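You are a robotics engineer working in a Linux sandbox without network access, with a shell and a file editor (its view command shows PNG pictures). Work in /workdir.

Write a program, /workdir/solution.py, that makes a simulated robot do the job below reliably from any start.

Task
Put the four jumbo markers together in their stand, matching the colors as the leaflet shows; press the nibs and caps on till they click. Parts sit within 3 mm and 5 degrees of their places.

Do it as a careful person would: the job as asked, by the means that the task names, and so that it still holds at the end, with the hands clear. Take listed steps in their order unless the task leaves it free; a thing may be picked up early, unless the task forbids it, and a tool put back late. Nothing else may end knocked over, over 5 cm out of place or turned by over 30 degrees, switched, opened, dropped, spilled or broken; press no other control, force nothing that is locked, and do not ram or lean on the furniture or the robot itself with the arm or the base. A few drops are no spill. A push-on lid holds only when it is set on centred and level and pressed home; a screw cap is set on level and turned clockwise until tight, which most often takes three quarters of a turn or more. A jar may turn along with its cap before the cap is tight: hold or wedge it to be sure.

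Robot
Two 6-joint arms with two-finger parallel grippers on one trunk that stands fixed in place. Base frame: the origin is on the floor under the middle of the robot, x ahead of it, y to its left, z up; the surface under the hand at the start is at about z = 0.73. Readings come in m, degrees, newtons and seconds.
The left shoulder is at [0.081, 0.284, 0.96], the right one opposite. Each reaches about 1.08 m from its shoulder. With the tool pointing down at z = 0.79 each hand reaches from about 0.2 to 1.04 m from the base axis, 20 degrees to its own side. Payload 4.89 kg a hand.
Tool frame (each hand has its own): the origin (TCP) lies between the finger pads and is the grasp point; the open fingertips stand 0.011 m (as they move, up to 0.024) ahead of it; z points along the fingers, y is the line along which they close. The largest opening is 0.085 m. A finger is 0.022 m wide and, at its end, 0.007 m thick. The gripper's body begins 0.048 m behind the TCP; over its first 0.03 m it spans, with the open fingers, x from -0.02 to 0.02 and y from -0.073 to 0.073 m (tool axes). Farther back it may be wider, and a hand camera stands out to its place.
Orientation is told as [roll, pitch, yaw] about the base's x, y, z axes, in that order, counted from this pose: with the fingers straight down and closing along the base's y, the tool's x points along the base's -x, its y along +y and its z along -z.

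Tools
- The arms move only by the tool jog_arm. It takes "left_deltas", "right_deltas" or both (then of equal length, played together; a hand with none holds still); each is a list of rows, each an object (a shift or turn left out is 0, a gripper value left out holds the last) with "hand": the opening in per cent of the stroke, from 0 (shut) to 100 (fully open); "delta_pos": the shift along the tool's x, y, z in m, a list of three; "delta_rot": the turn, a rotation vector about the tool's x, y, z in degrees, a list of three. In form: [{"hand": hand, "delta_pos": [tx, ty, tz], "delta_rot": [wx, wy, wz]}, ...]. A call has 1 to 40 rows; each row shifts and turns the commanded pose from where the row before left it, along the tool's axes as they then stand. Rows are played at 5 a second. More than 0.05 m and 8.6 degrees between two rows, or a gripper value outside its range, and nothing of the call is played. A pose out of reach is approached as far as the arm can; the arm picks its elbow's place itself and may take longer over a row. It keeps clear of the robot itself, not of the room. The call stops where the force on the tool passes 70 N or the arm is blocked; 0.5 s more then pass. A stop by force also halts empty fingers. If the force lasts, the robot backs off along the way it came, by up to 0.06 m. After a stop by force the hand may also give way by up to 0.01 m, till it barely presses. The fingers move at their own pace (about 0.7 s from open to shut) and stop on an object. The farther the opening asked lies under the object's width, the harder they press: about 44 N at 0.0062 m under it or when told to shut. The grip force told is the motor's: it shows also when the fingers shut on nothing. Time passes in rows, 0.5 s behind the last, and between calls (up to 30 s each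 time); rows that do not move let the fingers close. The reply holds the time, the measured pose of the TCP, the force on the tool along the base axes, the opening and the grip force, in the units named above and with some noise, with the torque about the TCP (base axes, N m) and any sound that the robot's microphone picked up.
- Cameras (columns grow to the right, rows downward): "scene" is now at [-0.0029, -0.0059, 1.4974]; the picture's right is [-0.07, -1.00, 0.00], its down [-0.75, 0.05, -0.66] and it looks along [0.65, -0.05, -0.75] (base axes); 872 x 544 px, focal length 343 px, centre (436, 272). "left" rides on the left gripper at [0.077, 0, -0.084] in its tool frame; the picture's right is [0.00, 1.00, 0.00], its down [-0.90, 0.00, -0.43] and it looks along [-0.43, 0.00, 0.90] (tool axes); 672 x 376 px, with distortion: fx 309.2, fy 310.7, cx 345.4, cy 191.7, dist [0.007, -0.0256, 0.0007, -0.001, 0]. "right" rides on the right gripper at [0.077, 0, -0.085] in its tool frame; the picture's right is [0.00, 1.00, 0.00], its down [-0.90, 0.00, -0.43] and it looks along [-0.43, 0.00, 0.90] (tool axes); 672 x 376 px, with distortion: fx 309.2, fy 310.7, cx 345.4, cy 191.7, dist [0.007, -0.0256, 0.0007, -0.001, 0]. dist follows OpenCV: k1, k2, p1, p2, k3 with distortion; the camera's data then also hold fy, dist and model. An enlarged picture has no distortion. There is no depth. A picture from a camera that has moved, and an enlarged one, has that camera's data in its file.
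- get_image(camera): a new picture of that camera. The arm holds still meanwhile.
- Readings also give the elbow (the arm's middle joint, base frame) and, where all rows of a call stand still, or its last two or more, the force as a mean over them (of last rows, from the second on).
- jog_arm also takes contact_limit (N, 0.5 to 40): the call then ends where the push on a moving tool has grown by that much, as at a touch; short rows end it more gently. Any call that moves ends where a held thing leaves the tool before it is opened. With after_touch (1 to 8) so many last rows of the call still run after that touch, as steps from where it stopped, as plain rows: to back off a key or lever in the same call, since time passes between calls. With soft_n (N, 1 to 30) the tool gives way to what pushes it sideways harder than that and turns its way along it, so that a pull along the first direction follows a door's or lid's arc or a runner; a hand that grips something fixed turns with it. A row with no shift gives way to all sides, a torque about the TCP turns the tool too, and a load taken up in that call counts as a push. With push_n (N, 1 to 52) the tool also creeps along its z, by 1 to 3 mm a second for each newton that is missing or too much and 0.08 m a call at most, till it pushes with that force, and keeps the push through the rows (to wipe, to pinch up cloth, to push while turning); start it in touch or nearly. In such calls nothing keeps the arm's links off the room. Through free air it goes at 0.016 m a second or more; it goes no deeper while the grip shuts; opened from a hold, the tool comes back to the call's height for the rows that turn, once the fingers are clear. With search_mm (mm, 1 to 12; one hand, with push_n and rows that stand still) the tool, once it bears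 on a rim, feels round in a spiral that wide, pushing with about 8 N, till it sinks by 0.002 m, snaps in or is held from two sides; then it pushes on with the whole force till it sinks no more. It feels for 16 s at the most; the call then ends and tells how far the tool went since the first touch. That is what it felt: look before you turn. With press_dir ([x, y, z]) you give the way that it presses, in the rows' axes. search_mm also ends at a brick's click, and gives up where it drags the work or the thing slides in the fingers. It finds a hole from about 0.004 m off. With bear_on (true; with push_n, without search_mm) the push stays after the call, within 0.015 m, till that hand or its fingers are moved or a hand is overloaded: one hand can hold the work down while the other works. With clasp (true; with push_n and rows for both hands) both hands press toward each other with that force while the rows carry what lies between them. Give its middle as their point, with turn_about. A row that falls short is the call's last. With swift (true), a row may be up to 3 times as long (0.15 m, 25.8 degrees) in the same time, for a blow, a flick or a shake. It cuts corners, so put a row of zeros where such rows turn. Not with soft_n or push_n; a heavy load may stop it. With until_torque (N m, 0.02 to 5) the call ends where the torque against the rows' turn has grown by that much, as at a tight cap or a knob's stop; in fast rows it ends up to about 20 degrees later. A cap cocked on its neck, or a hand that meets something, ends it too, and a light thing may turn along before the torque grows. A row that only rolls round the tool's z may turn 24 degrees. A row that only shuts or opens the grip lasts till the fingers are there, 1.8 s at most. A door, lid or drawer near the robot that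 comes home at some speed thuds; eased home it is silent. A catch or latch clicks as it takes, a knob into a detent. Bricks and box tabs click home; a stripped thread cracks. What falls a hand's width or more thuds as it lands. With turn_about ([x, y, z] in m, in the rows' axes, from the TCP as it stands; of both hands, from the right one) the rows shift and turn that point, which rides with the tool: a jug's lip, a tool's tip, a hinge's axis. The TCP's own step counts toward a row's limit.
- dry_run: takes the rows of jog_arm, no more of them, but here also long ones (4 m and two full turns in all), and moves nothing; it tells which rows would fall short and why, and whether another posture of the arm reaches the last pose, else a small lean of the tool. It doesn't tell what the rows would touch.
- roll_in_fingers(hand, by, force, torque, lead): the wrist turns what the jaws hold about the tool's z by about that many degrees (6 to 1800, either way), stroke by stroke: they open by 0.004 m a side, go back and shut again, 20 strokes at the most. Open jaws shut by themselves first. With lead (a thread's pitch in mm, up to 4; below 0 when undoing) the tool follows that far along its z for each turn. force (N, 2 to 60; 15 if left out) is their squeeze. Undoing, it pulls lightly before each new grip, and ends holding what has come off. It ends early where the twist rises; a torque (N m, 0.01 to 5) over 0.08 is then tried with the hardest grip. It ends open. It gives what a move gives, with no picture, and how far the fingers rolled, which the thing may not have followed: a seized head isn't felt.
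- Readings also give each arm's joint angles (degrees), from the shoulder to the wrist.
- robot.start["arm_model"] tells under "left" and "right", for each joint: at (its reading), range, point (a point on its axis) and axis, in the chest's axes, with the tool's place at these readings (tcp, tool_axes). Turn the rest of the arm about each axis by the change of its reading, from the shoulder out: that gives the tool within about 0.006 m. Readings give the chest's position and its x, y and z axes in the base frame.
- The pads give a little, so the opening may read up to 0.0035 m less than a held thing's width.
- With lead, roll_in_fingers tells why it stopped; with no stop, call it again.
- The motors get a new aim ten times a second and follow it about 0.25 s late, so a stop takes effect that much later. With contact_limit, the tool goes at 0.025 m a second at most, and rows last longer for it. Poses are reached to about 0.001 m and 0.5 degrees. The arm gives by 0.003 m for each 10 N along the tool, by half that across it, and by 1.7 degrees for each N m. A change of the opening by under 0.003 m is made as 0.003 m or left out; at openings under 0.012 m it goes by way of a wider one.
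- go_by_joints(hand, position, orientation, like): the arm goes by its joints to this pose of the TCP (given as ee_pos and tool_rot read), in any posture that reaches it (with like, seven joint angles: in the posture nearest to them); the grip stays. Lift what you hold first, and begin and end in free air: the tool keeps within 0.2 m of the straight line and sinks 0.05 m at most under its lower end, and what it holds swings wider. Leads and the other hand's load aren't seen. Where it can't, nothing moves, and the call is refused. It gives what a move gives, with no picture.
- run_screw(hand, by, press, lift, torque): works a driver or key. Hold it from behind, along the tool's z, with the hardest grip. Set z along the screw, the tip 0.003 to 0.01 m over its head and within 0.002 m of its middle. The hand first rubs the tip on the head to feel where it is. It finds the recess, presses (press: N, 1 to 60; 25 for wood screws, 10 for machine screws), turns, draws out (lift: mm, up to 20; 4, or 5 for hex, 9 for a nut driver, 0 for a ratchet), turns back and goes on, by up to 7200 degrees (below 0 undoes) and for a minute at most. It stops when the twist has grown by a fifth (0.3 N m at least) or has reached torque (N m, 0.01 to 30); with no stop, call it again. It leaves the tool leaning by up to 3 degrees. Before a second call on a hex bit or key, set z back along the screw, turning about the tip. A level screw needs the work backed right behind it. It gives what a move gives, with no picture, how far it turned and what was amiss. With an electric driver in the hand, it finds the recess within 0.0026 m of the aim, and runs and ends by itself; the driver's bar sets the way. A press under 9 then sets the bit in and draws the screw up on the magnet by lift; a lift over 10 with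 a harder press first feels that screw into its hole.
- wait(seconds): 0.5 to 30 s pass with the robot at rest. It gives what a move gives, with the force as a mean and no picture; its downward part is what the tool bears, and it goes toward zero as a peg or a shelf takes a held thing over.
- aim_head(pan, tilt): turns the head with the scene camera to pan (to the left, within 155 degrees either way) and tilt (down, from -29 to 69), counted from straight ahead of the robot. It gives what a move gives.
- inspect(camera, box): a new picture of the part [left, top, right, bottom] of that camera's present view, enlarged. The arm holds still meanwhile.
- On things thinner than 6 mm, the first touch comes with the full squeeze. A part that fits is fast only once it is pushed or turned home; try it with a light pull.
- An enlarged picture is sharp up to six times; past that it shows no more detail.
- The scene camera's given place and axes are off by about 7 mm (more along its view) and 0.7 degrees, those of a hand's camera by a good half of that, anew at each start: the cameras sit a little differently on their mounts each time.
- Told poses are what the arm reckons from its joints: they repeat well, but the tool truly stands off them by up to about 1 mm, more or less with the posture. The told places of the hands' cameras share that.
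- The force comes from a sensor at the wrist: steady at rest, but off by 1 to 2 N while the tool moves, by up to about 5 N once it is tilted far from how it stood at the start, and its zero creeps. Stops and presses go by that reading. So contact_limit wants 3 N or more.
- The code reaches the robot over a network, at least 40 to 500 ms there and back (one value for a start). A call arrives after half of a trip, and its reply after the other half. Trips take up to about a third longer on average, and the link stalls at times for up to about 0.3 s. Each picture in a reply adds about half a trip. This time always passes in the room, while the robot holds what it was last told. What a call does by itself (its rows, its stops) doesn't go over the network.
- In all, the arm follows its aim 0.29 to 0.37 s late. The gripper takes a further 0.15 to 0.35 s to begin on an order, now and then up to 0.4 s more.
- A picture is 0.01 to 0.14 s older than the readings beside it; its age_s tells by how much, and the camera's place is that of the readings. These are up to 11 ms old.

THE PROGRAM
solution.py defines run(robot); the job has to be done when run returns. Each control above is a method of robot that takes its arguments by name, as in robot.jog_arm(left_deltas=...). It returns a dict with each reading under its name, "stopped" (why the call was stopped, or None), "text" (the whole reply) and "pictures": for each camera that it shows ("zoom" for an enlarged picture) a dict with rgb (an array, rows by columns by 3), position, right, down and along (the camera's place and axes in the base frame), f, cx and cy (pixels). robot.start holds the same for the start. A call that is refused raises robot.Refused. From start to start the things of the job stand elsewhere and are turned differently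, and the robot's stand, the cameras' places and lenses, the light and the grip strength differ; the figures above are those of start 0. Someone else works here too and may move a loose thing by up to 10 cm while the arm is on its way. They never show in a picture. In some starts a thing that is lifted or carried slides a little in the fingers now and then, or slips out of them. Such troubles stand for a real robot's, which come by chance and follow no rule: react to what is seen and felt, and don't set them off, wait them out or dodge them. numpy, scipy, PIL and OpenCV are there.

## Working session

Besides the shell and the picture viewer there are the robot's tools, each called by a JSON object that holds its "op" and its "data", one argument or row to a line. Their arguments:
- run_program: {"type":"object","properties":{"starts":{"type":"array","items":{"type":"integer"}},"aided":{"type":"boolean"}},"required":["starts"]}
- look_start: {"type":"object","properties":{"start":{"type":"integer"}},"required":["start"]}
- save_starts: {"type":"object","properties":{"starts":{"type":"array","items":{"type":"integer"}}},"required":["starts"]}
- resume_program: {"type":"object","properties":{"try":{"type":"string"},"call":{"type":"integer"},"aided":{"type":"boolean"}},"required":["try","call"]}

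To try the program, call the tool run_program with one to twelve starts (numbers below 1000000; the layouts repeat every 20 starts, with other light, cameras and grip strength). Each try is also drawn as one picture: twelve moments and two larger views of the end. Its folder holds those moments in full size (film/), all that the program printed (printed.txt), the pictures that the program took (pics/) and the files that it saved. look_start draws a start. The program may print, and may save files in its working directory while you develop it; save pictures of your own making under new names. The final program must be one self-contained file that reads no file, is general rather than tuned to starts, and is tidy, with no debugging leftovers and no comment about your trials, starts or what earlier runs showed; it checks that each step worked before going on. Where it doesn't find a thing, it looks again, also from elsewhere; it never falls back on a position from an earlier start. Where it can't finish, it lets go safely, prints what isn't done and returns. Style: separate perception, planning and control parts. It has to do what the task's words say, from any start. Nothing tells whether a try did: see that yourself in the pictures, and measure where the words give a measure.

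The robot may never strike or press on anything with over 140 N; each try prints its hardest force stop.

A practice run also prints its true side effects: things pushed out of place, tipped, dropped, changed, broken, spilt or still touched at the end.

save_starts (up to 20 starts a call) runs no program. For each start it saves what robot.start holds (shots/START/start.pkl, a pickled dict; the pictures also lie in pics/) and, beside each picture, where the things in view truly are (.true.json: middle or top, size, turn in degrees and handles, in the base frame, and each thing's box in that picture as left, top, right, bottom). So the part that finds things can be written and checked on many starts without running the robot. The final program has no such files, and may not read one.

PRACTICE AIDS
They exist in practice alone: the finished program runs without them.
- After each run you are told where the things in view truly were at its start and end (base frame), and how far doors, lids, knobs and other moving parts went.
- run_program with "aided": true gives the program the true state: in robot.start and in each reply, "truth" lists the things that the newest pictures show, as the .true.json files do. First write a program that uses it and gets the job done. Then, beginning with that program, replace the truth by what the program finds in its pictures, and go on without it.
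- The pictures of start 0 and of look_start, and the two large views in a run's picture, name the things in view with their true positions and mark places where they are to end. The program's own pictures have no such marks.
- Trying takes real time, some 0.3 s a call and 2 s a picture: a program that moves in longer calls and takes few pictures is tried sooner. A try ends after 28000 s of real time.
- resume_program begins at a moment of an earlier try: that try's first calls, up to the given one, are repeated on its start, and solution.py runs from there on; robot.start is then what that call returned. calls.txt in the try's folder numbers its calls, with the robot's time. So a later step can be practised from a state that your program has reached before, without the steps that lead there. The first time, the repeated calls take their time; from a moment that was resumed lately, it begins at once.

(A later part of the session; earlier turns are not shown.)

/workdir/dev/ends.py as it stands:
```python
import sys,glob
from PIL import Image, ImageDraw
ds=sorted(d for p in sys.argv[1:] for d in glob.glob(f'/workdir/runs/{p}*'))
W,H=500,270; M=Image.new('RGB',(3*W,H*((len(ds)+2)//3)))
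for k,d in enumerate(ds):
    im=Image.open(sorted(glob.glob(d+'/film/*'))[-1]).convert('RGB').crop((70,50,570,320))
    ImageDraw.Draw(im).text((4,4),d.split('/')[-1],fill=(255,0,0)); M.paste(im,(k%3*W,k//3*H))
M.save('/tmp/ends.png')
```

{"op": "run_program", "data": {
  "starts": [640,641,642,643,644,645,646,647,648,649]
}}

```text
start 640: the program ran to its end; ended at 1313 s after 795 calls; force stops 0; side effects: none; picture: runs/071_start640/film.png
truly, at the start (base frame, m): pink jumbo barrel middle [0.735, 0.278, 0.789], turned -90.0 degrees; pink ink core middle [0.735, -0.324, 0.791], turned -90.0 degrees; yellow jumbo barrel middle [0.735, 0.166, 0.789], turned -90.0 degrees; yellow ink core middle [0.735, -0.156, 0.791], turned -90.0 degrees; green jumbo barrel middle [0.735, 0.334, 0.789], turned -90.0 degrees; green ink core middle [0.735, -0.268, 0.791], turned -90.0 degrees; blue jumbo barrel middle [0.735, 0.222, 0.789], turned -90.0 degrees; blue ink core middle [0.735, -0.212, 0.791], turned -90.0 degrees; pink jumbo nib middle [0.64, 0.355, 0.757], turned 17.0 degrees; pink jumbo cap middle [0.661, -0.18, 0.757], turned 69.0 degrees; yellow jumbo nib middle [0.51, 0.252, 0.757], turned 63.0 degrees; yellow jumbo cap middle [0.684, -0.268, 0.757], turned 82.0 degrees; green jumbo nib middle [0.858, 0.325, 0.74], turned -158.0 degrees; green jumbo cap middle [0.677, -0.422, 0.74], turned 51.0 degrees; blue jumbo nib middle [0.685, 0.399, 0.74], turned 63.0 degrees; blue jumbo cap middle [0.697, -0.232, 0.757], turned 78.0 degrees
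truly, at the end (base frame, m): pink jumbo barrel middle [0.664, 0.089, 0.794], turned -90.0 degrees; yellow jumbo barrel middle [0.664, 0.033, 0.794], turned -89.0 degrees; yellow ink core middle [0.664, 0.034, 0.804], turned -90.0 degrees; green jumbo barrel middle [0.664, -0.024, 0.794], turned -92.0 degrees; blue jumbo barrel middle [0.665, -0.079, 0.794], turned -90.0 degrees; pink jumbo nib middle [0.664, 0.089, 0.854], turned -35.0 degrees; pink jumbo cap middle [0.664, 0.089, 0.871], turned -167.0 degrees; yellow jumbo nib middle [0.664, 0.033, 0.854], turned 171.0 degrees; yellow jumbo cap middle [0.664, 0.033, 0.871], turned -156.0 degrees; green jumbo nib middle [0.664, -0.024, 0.854], turned 124.0 degrees; green jumbo cap middle [0.664, -0.024, 0.871], turned -179.0 degrees; blue jumbo nib middle [0.665, -0.079, 0.854], turned -136.0 degrees; blue jumbo cap middle [0.665, -0.079, 0.871], turned 173.0 degrees
All four markers are put together.

start 641: the program ran to its end; ended at 990 s after 725 calls; force stops 0; side effects: none; picture: runs/071_start641/film.png
truly, at the start (base frame, m): pink jumbo barrel middle [0.585, 0.128, 0.789], turned -90.0 degrees; pink ink core middle [0.585, -0.474, 0.791], turned -90.0 degrees; yellow jumbo barrel middle [0.585, 0.016, 0.789], turned -90.0 degrees; yellow ink core middle [0.585, -0.306, 0.791], turned -90.0 degrees; green jumbo barrel middle [0.585, 0.184, 0.789], turned -90.0 degrees; green ink core middle [0.585, -0.418, 0.791], turned -90.0 degrees; blue jumbo barrel middle [0.585, 0.072, 0.789], turned -90.0 degrees; blue ink core middle [0.585, -0.362, 0.791], turned -90.0 degrees; pink jumbo nib middle [0.494, 0.12, 0.757], turned -29.0 degrees; pink jumbo cap middle [0.385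, -0.187, 0.757], turned -83.0 degrees; yellow jumbo nib middle [0.377, -0.022, 0.757], turned -77.0 degrees; yellow jumbo cap middle [0.549, -0.564, 0.74], turned 138.0 degrees; green jumbo nib middle [0.539, 0.223, 0.757], turned 123.0 degrees; green jumbo cap middle [0.619, -0.55, 0.74], turned 145.0 degrees; blue jumbo nib middle [0.628, 0.207, 0.757], turned 109.0 degrees; blue jumbo cap middle [0.457, -0.556, 0.74], turned 118.0 degrees
truly, at the end (base frame, m): pink jumbo barrel middle [0.515, -0.062, 0.794], turned -91.0 degrees; yellow jumbo barrel middle [0.515, -0.118, 0.794], turned -90.0 degrees; green jumbo barrel middle [0.515, -0.174, 0.794], turned -90.0 degrees; blue jumbo barrel middle [0.514, -0.229, 0.794], turned -80.0 degrees; pink jumbo nib middle [0.515, -0.062, 0.854], turned 171.0 degrees; pink jumbo cap middle [0.515, -0.062, 0.871], turned 165.0 degrees; yellow jumbo nib middle [0.515, -0.118, 0.854], turned 172.0 degrees; yellow jumbo cap middle [0.515, -0.118, 0.871], turned 180.0 degrees; green jumbo nib middle [0.515, -0.174, 0.854], turned -170.0 degrees; green jumbo cap middle [0.515, -0.174, 0.871], turned 179.0 degrees; blue jumbo nib middle [0.514, -0.229, 0.854], turned -171.0 degrees; blue jumbo cap middle [0.514, -0.229, 0.871], turned 173.0 degrees
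All four markers are put together.

start 642: the program ran to its end; ended at 1470 s after 761 calls; force stops 0; side effects: none; picture: runs/071_start642/film.png
truly, at the start (base frame, m): pink jumbo barrel middle [0.585, 0.278, 0.789], turned -90.0 degrees; pink ink core middle [0.585, -0.324, 0.791], turned -90.0 degrees; yellow jumbo barrel middle [0.585, 0.166, 0.789], turned -90.0 degrees; yellow ink core middle [0.585, -0.156, 0.791], turned -90.0 degrees; green jumbo barrel middle [0.585, 0.334, 0.789], turned -90.0 degrees; green ink core middle [0.585, -0.268, 0.791], turned -90.0 degrees; blue jumbo barrel middle [0.585, 0.222, 0.789], turned -90.0 degrees; blue ink core middle [0.585, -0.212, 0.791], turned -90.0 degrees; pink jumbo nib middle [0.529, 0.423, 0.74], turned -109.0 degrees; pink jumbo cap middle [0.524, -0.146, 0.757], turned 76.0 degrees; yellow jumbo nib middle [0.355, 0.088, 0.757], turned -119.0 degrees; yellow jumbo cap middle [0.405, -0.386, 0.74], turned 34.0 degrees; green jumbo nib middle [0.414, 0.316, 0.757], turned 77.0 degrees; green jumbo cap middle [0.374, -0.25, 0.757], turned 95.0 degrees; blue jumbo nib middle [0.629, 0.226, 0.757], turned 115.0 degrees; blue jumbo cap middle [0.633, -0.248, 0.757], turned -31.0 degrees
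truly, at the end (base frame, m): pink jumbo barrel middle [0.514, 0.088, 0.794], turned -90.0 degrees; yellow jumbo barrel middle [0.515, 0.032, 0.794], turned -88.0 degrees; green jumbo barrel middle [0.514, -0.024, 0.794], turned -91.0 degrees; blue jumbo barrel middle [0.515, -0.08, 0.794], turned -90.0 degrees; pink jumbo nib middle [0.514, 0.088, 0.854], turned -179.0 degrees; pink jumbo cap middle [0.514, 0.088, 0.871], turned -172.0 degrees; yellow jumbo nib middle [0.515, 0.032, 0.854], turned 169.0 degrees; yellow jumbo cap middle [0.515, 0.032, 0.871], turned 178.0 degrees; green jumbo nib middle [0.514, -0.024, 0.854], turned -170.0 degrees; green jumbo cap middle [0.514, -0.024, 0.871], turned -171.0 degrees; blue jumbo nib middle [0.515, -0.08, 0.854], turned -171.0 degrees; blue jumbo cap middle [0.515, -0.08, 0.871], turned 168.0 degrees
pink cap: it isn't where it was seen before
All four markers are put together.

start 643: the program ran to its end; ended at 1248 s after 823 calls; force stops 0; side effects: none; picture: runs/071_start643/film.png
truly, at the start (base frame, m): pink jumbo barrel middle [0.535, 0.278, 0.789], turned -90.0 degrees; pink ink core middle [0.535, -0.324, 0.791], turned -90.0 degrees; yellow jumbo barrel middle [0.535, 0.166, 0.789], turned -90.0 degrees; yellow ink core middle [0.535, -0.156, 0.791], turned -90.0 degrees; green jumbo barrel middle [0.535, 0.334, 0.789], turned -90.0 degrees; green ink core middle [0.535, -0.268, 0.791], turned -90.0 degrees; blue jumbo barrel middle [0.535, 0.222, 0.789], turned -90.0 degrees; blue ink core middle [0.535, -0.212, 0.791], turned -90.0 degrees; pink jumbo nib middle [0.367, 0.24, 0.757], turned 99.0 degrees; pink jumbo cap middle [0.39, 0.113, 0.757], turned 139.0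 degrees; yellow jumbo nib middle [0.463, -0.156, 0.757], turned 86.0 degrees; yellow jumbo cap middle [0.583, -0.231, 0.757], turned -113.0 degrees; green jumbo nib middle [0.576, 0.318, 0.757], turned -88.0 degrees; green jumbo cap middle [0.498, -0.354, 0.757], turned -44.0 degrees; blue jumbo nib middle [0.419, 0.436, 0.74], turned 34.0 degrees; blue jumbo cap middle [0.488, -0.397, 0.74], turned 123.0 degrees
truly, at the end (base frame, m): pink jumbo barrel middle [0.464, 0.088, 0.794], turned -90.0 degrees; yellow jumbo barrel middle [0.464, 0.032, 0.794], turned -90.0 degrees; green jumbo barrel middle [0.464, -0.023, 0.794], turned -90.0 degrees; blue jumbo barrel middle [0.464, -0.08, 0.794], turned -90.0 degrees; pink jumbo nib middle [0.464, 0.088, 0.854], turned -171.0 degrees; pink jumbo cap middle [0.464, 0.088, 0.871], turned -170.0 degrees; yellow jumbo nib middle [0.464, 0.032, 0.854], turned 180.0 degrees; yellow jumbo cap middle [0.464, 0.032, 0.871], turned 166.0 degrees; green jumbo nib middle [0.464, -0.023, 0.854], turned -116.0 degrees; green jumbo cap middle [0.464, -0.023, 0.871], turned 179.0 degrees; blue jumbo nib middle [0.464, -0.08, 0.854], turned -180.0 degrees; blue jumbo cap middle [0.464, -0.08, 0.871], turned 180.0 degrees
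green nib: it slipped out of the fingers
All four markers are put together.

start 644: the program ran to its end; ended at 1194 s after 729 calls; force stops 0; side effects: none; picture: runs/071_start644/film.png
truly, at the start (base frame, m): pink jumbo barrel middle [0.685, 0.228, 0.789], turned -90.0 degrees; pink ink core middle [0.685, -0.374, 0.791], turned -90.0 degrees; yellow jumbo barrel middle [0.685, 0.116, 0.789], turned -90.0 degrees; yellow ink core middle [0.685, -0.206, 0.791], turned -90.0 degrees; green jumbo barrel middle [0.685, 0.284, 0.789], turned -90.0 degrees; green ink core middle [0.685, -0.318, 0.791], turned -90.0 degrees; blue jumbo barrel middle [0.685, 0.172, 0.789], turned -90.0 degrees; blue ink core middle [0.685, -0.262, 0.791], turned -90.0 degrees; pink jumbo nib middle [0.605, 0.227, 0.757], turned -84.0 degrees; pink jumbo cap middle [0.502, -0.106, 0.757], turned -3.0 degrees; yellow jumbo nib middle [0.48, -0.013, 0.757], turned 114.0 degrees; yellow jumbo cap middle [0.527, -0.465, 0.74], turned 88.0 degrees; green jumbo nib middle [0.489, 0.146, 0.757], turned -175.0 degrees; green jumbo cap middle [0.555, -0.455, 0.74], turned 5.0 degrees; blue jumbo nib middle [0.56, 0.148, 0.757], turned 154.0 degrees; blue jumbo cap middle [0.625, -0.377, 0.757], turned 108.0 degrees
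truly, at the end (base frame, m): pink jumbo barrel middle [0.614, 0.04, 0.794], turned -90.0 degrees; yellow jumbo barrel middle [0.614, -0.016, 0.794], turned -90.0 degrees; green jumbo barrel middle [0.614, -0.073, 0.794], turned -102.0 degrees; blue jumbo barrel middle [0.614, -0.13, 0.794], turned -89.0 degrees; pink jumbo nib middle [0.614, 0.04, 0.854], turned 171.0 degrees; pink jumbo cap middle [0.614, 0.04, 0.871], turned 165.0 degrees; yellow jumbo nib middle [0.614, -0.016, 0.854], turned -171.0 degrees; yellow jumbo cap middle [0.614, -0.016, 0.871], turned -70.0 degrees; green jumbo nib middle [0.614, -0.073, 0.854], turned 171.0 degrees; green jumbo cap middle [0.614, -0.073, 0.871], turned -157.0 degrees; blue jumbo nib middle [0.614, -0.13, 0.854], turned -173.0 degrees; blue jumbo cap middle [0.614, -0.13, 0.871], turned -168.0 degrees
All four markers are put together.

start 645: the program ran to its end; ended at 1158 s after 771 calls; force stops 0; side effects: none; picture: runs/071_start645/film.png
truly, at the start (base frame, m): pink jumbo barrel middle [0.585, 0.178, 0.789], turned -90.0 degrees; pink ink core middle [0.585, -0.424, 0.791], turned -90.0 degrees; yellow jumbo barrel middle [0.585, 0.066, 0.789], turned -90.0 degrees; yellow ink core middle [0.585, -0.256, 0.791], turned -90.0 degrees; green jumbo barrel middle [0.585, 0.234, 0.789], turned -90.0 degrees; green ink core middle [0.585, -0.368, 0.791], turned -90.0 degrees; blue jumbo barrel middle [0.585, 0.122, 0.789], turned -90.0 degrees; blue ink core middle [0.585, -0.312, 0.791], turned -90.0 degrees; pink jumbo nib middle [0.42, 0.321, 0.74], turned -139.0 degrees; pink jumbo cap middle [0.437, -0.012, 0.757], turned -13.0 degrees; yellow jumbo nib middle [0.366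, -0.231, 0.757], turned 126.0 degrees; yellow jumbo cap middle [0.583, -0.496, 0.74], turned -115.0 degrees; green jumbo nib middle [0.529, 0.096, 0.757], turned 37.0 degrees; green jumbo cap middle [0.636, -0.548, 0.74], turned 139.0 degrees; blue jumbo nib middle [0.496, 0.304, 0.74], turned 2.0 degrees; blue jumbo cap middle [0.378, -0.421, 0.757], turned -7.0 degrees
truly, at the end (base frame, m): pink jumbo barrel middle [0.514, -0.011, 0.794], turned -90.0 degrees; yellow jumbo barrel middle [0.514, -0.068, 0.794], turned -89.0 degrees; green jumbo barrel middle [0.515, -0.124, 0.794], turned -90.0 degrees; blue jumbo barrel middle [0.515, -0.179, 0.794], turned -90.0 degrees; pink jumbo nib middle [0.514, -0.011, 0.854], turned -180.0 degrees; pink jumbo cap middle [0.514, -0.011, 0.871], turned 179.0 degrees; yellow jumbo nib middle [0.514, -0.068, 0.854], turned -170.0 degrees; yellow jumbo cap middle [0.514, -0.068, 0.871], turned 93.0 degrees; green jumbo nib middle [0.515, -0.124, 0.854], turned -170.0 degrees; green jumbo cap middle [0.515, -0.124, 0.871], turned 98.0 degrees; blue jumbo nib middle [0.515, -0.179, 0.854], turned -180.0 degrees; blue jumbo cap middle [0.515, -0.179, 0.871], turned 171.0 degrees
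All four markers are put together.

start 646: the program ran to its end; ended at 1039 s after 727 calls; force stops 0; side effects: none; picture: runs/071_start646/film.png
truly, at the start (base frame, m): pink jumbo barrel middle [0.635, 0.178, 0.789], turned -90.0 degrees; pink ink core middle [0.635, -0.424, 0.791], turned -90.0 degrees; yellow jumbo barrel middle [0.635, 0.066, 0.789], turned -90.0 degrees; yellow ink core middle [0.635, -0.256, 0.791], turned -90.0 degrees; green jumbo barrel middle [0.635, 0.234, 0.789], turned -90.0 degrees; green ink core middle [0.635, -0.368, 0.791], turned -90.0 degrees; blue jumbo barrel middle [0.635, 0.122, 0.789], turned -90.0 degrees; blue ink core middle [0.635, -0.312, 0.791], turned -90.0 degrees; pink jumbo nib middle [0.585, 0.24, 0.757], turned -158.0 degrees; pink jumbo cap middle [0.481, -0.222, 0.757], turned -31.0 degrees; yellow jumbo nib middle [0.427, -0.199, 0.757], turned -78.0 degrees; yellow jumbo cap middle [0.674, -0.49, 0.74], turned -92.0 degrees; green jumbo nib middle [0.575, 0.093, 0.757], turned -121.0 degrees; green jumbo cap middle [0.528, -0.37, 0.757], turned -46.0 degrees; blue jumbo nib middle [0.553, 0.258, 0.757], turned -42.0 degrees; blue jumbo cap middle [0.559, -0.511, 0.74], turned 95.0 degrees
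truly, at the end (base frame, m): pink jumbo barrel middle [0.564, -0.01, 0.794], turned -90.0 degrees; yellow jumbo barrel middle [0.564, -0.067, 0.794], turned -90.0 degrees; yellow ink core middle [0.564, -0.068, 0.804], turned -92.0 degrees; green jumbo barrel middle [0.564, -0.122, 0.794], turned -90.0 degrees; green ink core middle [0.564, -0.122, 0.804], turned -90.0 degrees; blue jumbo barrel middle [0.564, -0.178, 0.794], turned -90.0 degrees; blue ink core middle [0.564, -0.178, 0.804], turned -90.0 degrees; pink jumbo nib middle [0.564, -0.01, 0.854], turned 170.0 degrees; pink jumbo cap middle [0.564, -0.01, 0.871], turned 164.0 degrees; yellow jumbo nib middle [0.564, -0.067, 0.854], turned 172.0 degrees; yellow jumbo cap middle [0.564, -0.067, 0.871], turned 45.0 degrees; green jumbo nib middle [0.564, -0.122, 0.854], turned 172.0 degrees; green jumbo cap middle [0.564, -0.122, 0.871], turned 169.0 degrees; blue jumbo nib middle [0.564, -0.178, 0.854], turned 171.0 degrees; blue jumbo cap middle [0.564, -0.178, 0.871], turned 180.0 degrees
All four markers are put together.

start 647: the program ran to its end; ended at 1060 s after 724 calls; force stops 0; side effects: none; picture: runs/071_start647/film.png
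truly, at the start (base frame, m): pink jumbo barrel middle [0.685, 0.328, 0.789], turned -90.0 degrees; pink ink core middle [0.685, -0.274, 0.791], turned -90.0 degrees; yellow jumbo barrel middle [0.685, 0.216, 0.789], turned -90.0 degrees; yellow ink core middle [0.685, -0.106, 0.791], turned -90.0 degrees; green jumbo barrel middle [0.685, 0.384, 0.789], turned -90.0 degrees; green ink core middle [0.685, -0.218, 0.791], turned -90.0 degrees; blue jumbo barrel middle [0.685, 0.272, 0.789], turned -90.0 degrees; blue ink core middle [0.685, -0.162, 0.791], turned -90.0 degrees; pink jumbo nib middle [0.644, 0.377, 0.757], turned 88.0 degrees; pink jumbo cap middle [0.514, 0.179, 0.757], turned 159.0 degrees; yellow jumbo nib middle [0.469, 0.352, 0.757], turned 7.0 degrees; yellow jumbo cap middle [0.494, -0.269, 0.757], turned -56.0 degrees; green jumbo nib middle [0.538, 0.463, 0.74], turned 119.0 degrees; green jumbo cap middle [0.622, -0.235, 0.757], turned 72.0 degrees; blue jumbo nib middle [0.533, 0.286, 0.757], turned 40.0 degrees; blue jumbo cap middle [0.701, -0.371, 0.74], turned 113.0 degrees
truly, at the end (base frame, m): pink jumbo barrel middle [0.614, 0.14, 0.794], turned -107.0 degrees; yellow jumbo barrel middle [0.614, 0.084, 0.794], turned -90.0 degrees; green jumbo barrel middle [0.615, 0.027, 0.794], turned -89.0 degrees; blue jumbo barrel middle [0.614, -0.029, 0.794], turned -89.0 degrees; pink jumbo nib middle [0.614, 0.14, 0.854], turned -171.0 degrees; pink jumbo cap middle [0.614, 0.14, 0.871], turned -170.0 degrees; yellow jumbo nib middle [0.614, 0.084, 0.854], turned 169.0 degrees; yellow jumbo cap middle [0.614, 0.084, 0.871], turned 169.0 degrees; green jumbo nib middle [0.615, 0.027, 0.854], turned -180.0 degrees; green jumbo cap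 middle [0.615, 0.027, 0.871], turned -169.0 degrees; blue jumbo nib middle [0.614, -0.029, 0.854], turned -170.0 degrees; blue jumbo cap middle [0.614, -0.029, 0.871], turned -180.0 degrees
All four markers are put together.

start 648: the program ran to its end; ended at 1184 s after 733 calls; force stops 0; side effects: none; picture: runs/071_start648/film.png
truly, at the start (base frame, m): pink jumbo barrel middle [0.585, 0.178, 0.789], turned -90.0 degrees; pink ink core middle [0.585, -0.424, 0.791], turned -90.0 degrees; yellow jumbo barrel middle [0.585, 0.066, 0.789], turned -90.0 degrees; yellow ink core middle [0.585, -0.256, 0.791], turned -90.0 degrees; green jumbo barrel middle [0.585, 0.234, 0.789], turned -90.0 degrees; green ink core middle [0.585, -0.368, 0.791], turned -90.0 degrees; blue jumbo barrel middle [0.585, 0.122, 0.789], turned -90.0 degrees; blue ink core middle [0.585, -0.312, 0.791], turned -90.0 degrees; pink jumbo nib middle [0.536, 0.128, 0.757], turned -98.0 degrees; pink jumbo cap middle [0.532, -0.248, 0.757], turned -107.0 degrees; yellow jumbo nib middle [0.401, 0.01, 0.757], turned -162.0 degrees; yellow jumbo cap middle [0.407, -0.408, 0.757], turned -54.0 degrees; green jumbo nib middle [0.413, 0.106, 0.757], turned 50.0 degrees; green jumbo cap middle [0.48, -0.508, 0.74], turned 45.0 degrees; blue jumbo nib middle [0.429, 0.224, 0.757], turned -37.0 degrees; blue jumbo cap middle [0.359, -0.312, 0.757], turned -97.0 degrees
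truly, at the end (base frame, m): pink jumbo barrel middle [0.515, -0.01, 0.794], turned -90.0 degrees; yellow jumbo barrel middle [0.515, -0.066, 0.794], turned -90.0 degrees; yellow ink core middle [0.515, -0.066, 0.804], turned -89.0 degrees; green jumbo barrel middle [0.514, -0.122, 0.794], turned -90.0 degrees; blue jumbo barrel middle [0.514, -0.178, 0.794], turned -90.0 degrees; blue ink core middle [0.514, -0.177, 0.804], turned -90.0 degrees; pink jumbo nib middle [0.515, -0.01, 0.854], turned 166.0 degrees; pink jumbo cap middle [0.515, -0.01, 0.871], turned 163.0 degrees; yellow jumbo nib middle [0.515, -0.066, 0.854], turned 172.0 degrees; yellow jumbo cap middle [0.515, -0.066, 0.871], turned 168.0 degrees; green jumbo nib middle [0.514, -0.122, 0.854], turned -172.0 degrees; green jumbo cap middle [0.514, -0.122, 0.871], turned 180.0 degrees; blue jumbo nib middle [0.514, -0.178, 0.854], turned 172.0 degrees; blue jumbo cap middle [0.514, -0.178, 0.871], turned 170.0 degrees
All four markers are put together.

start 649: the program ran to its end; ended at 1157 s after 777 calls; force stops 0; side effects: none; picture: runs/071_start649/film.png
truly, at the start (base frame, m): pink jumbo barrel middle [0.685, 0.228, 0.789], turned -90.0 degrees; pink ink core middle [0.685, -0.374, 0.791], turned -90.0 degrees; yellow jumbo barrel middle [0.685, 0.116, 0.789], turned -90.0 degrees; yellow ink core middle [0.685, -0.206, 0.791], turned -90.0 degrees; green jumbo barrel middle [0.685, 0.284, 0.789], turned -90.0 degrees; green ink core middle [0.685, -0.318, 0.791], turned -90.0 degrees; blue jumbo barrel middle [0.685, 0.172, 0.789], turned -90.0 degrees; blue ink core middle [0.685, -0.262, 0.791], turned -90.0 degrees; pink jumbo nib middle [0.69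, 0.425, 0.74], turned -72.0 degrees; pink jumbo cap middle [0.637, -0.218, 0.757], turned 37.0 degrees; yellow jumbo nib middle [0.554, -0.029, 0.757], turned -63.0 degrees; yellow jumbo cap middle [0.585, -0.397, 0.757], turned 42.0 degrees; green jumbo nib middle [0.592, 0.246, 0.757], turned -6.0 degrees; green jumbo cap middle [0.632, -0.407, 0.757], turned -81.0 degrees; blue jumbo nib middle [0.612, 0.194, 0.757], turned -32.0 degrees; blue jumbo cap middle [0.737, -0.338, 0.757], turned 92.0 degrees
truly, at the end (base frame, m): pink jumbo barrel middle [0.614, 0.039, 0.794], turned -89.0 degrees; yellow jumbo barrel middle [0.614, -0.017, 0.794], turned -90.0 degrees; yellow ink core middle [0.615, -0.017, 0.804], turned -90.0 degrees; green jumbo barrel middle [0.614, -0.073, 0.794], turned -91.0 degrees; green ink core middle [0.614, -0.073, 0.804], turned -91.0 degrees; blue jumbo barrel middle [0.615, -0.13, 0.794], turned -88.0 degrees; blue ink core middle [0.614, -0.13, 0.804], turned -88.0 degrees; pink jumbo nib middle [0.614, 0.039, 0.854], turned 65.0 degrees; pink jumbo cap middle [0.614, 0.039, 0.871], turned -170.0 degrees; yellow jumbo nib middle [0.614, -0.017, 0.854], turned 176.0 degrees; yellow jumbo cap middle [0.614, -0.017, 0.871], turned -167.0 degrees; green jumbo nib middle [0.614, -0.073, 0.854], turned -171.0 degrees; green jumbo cap middle [0.614, -0.073, 0.871], turned -76.0 degrees; blue jumbo nib middle [0.615, -0.13, 0.854], turned 170.0 degrees; blue jumbo cap middle [0.615, -0.13, 0.871], turned -167.0 degrees
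All four markers are put together.
```

```bash
cd /workdir && python dev/ends.py 071_ && md5sum solution.py runs/071_start640/solution.py
```

```text
a70402fbbd2e87bf759c7b3ffcc40a0d  solution.py
a70402fbbd2e87bf759c7b3ffcc40a0d  runs/071_start640/solution.py
```

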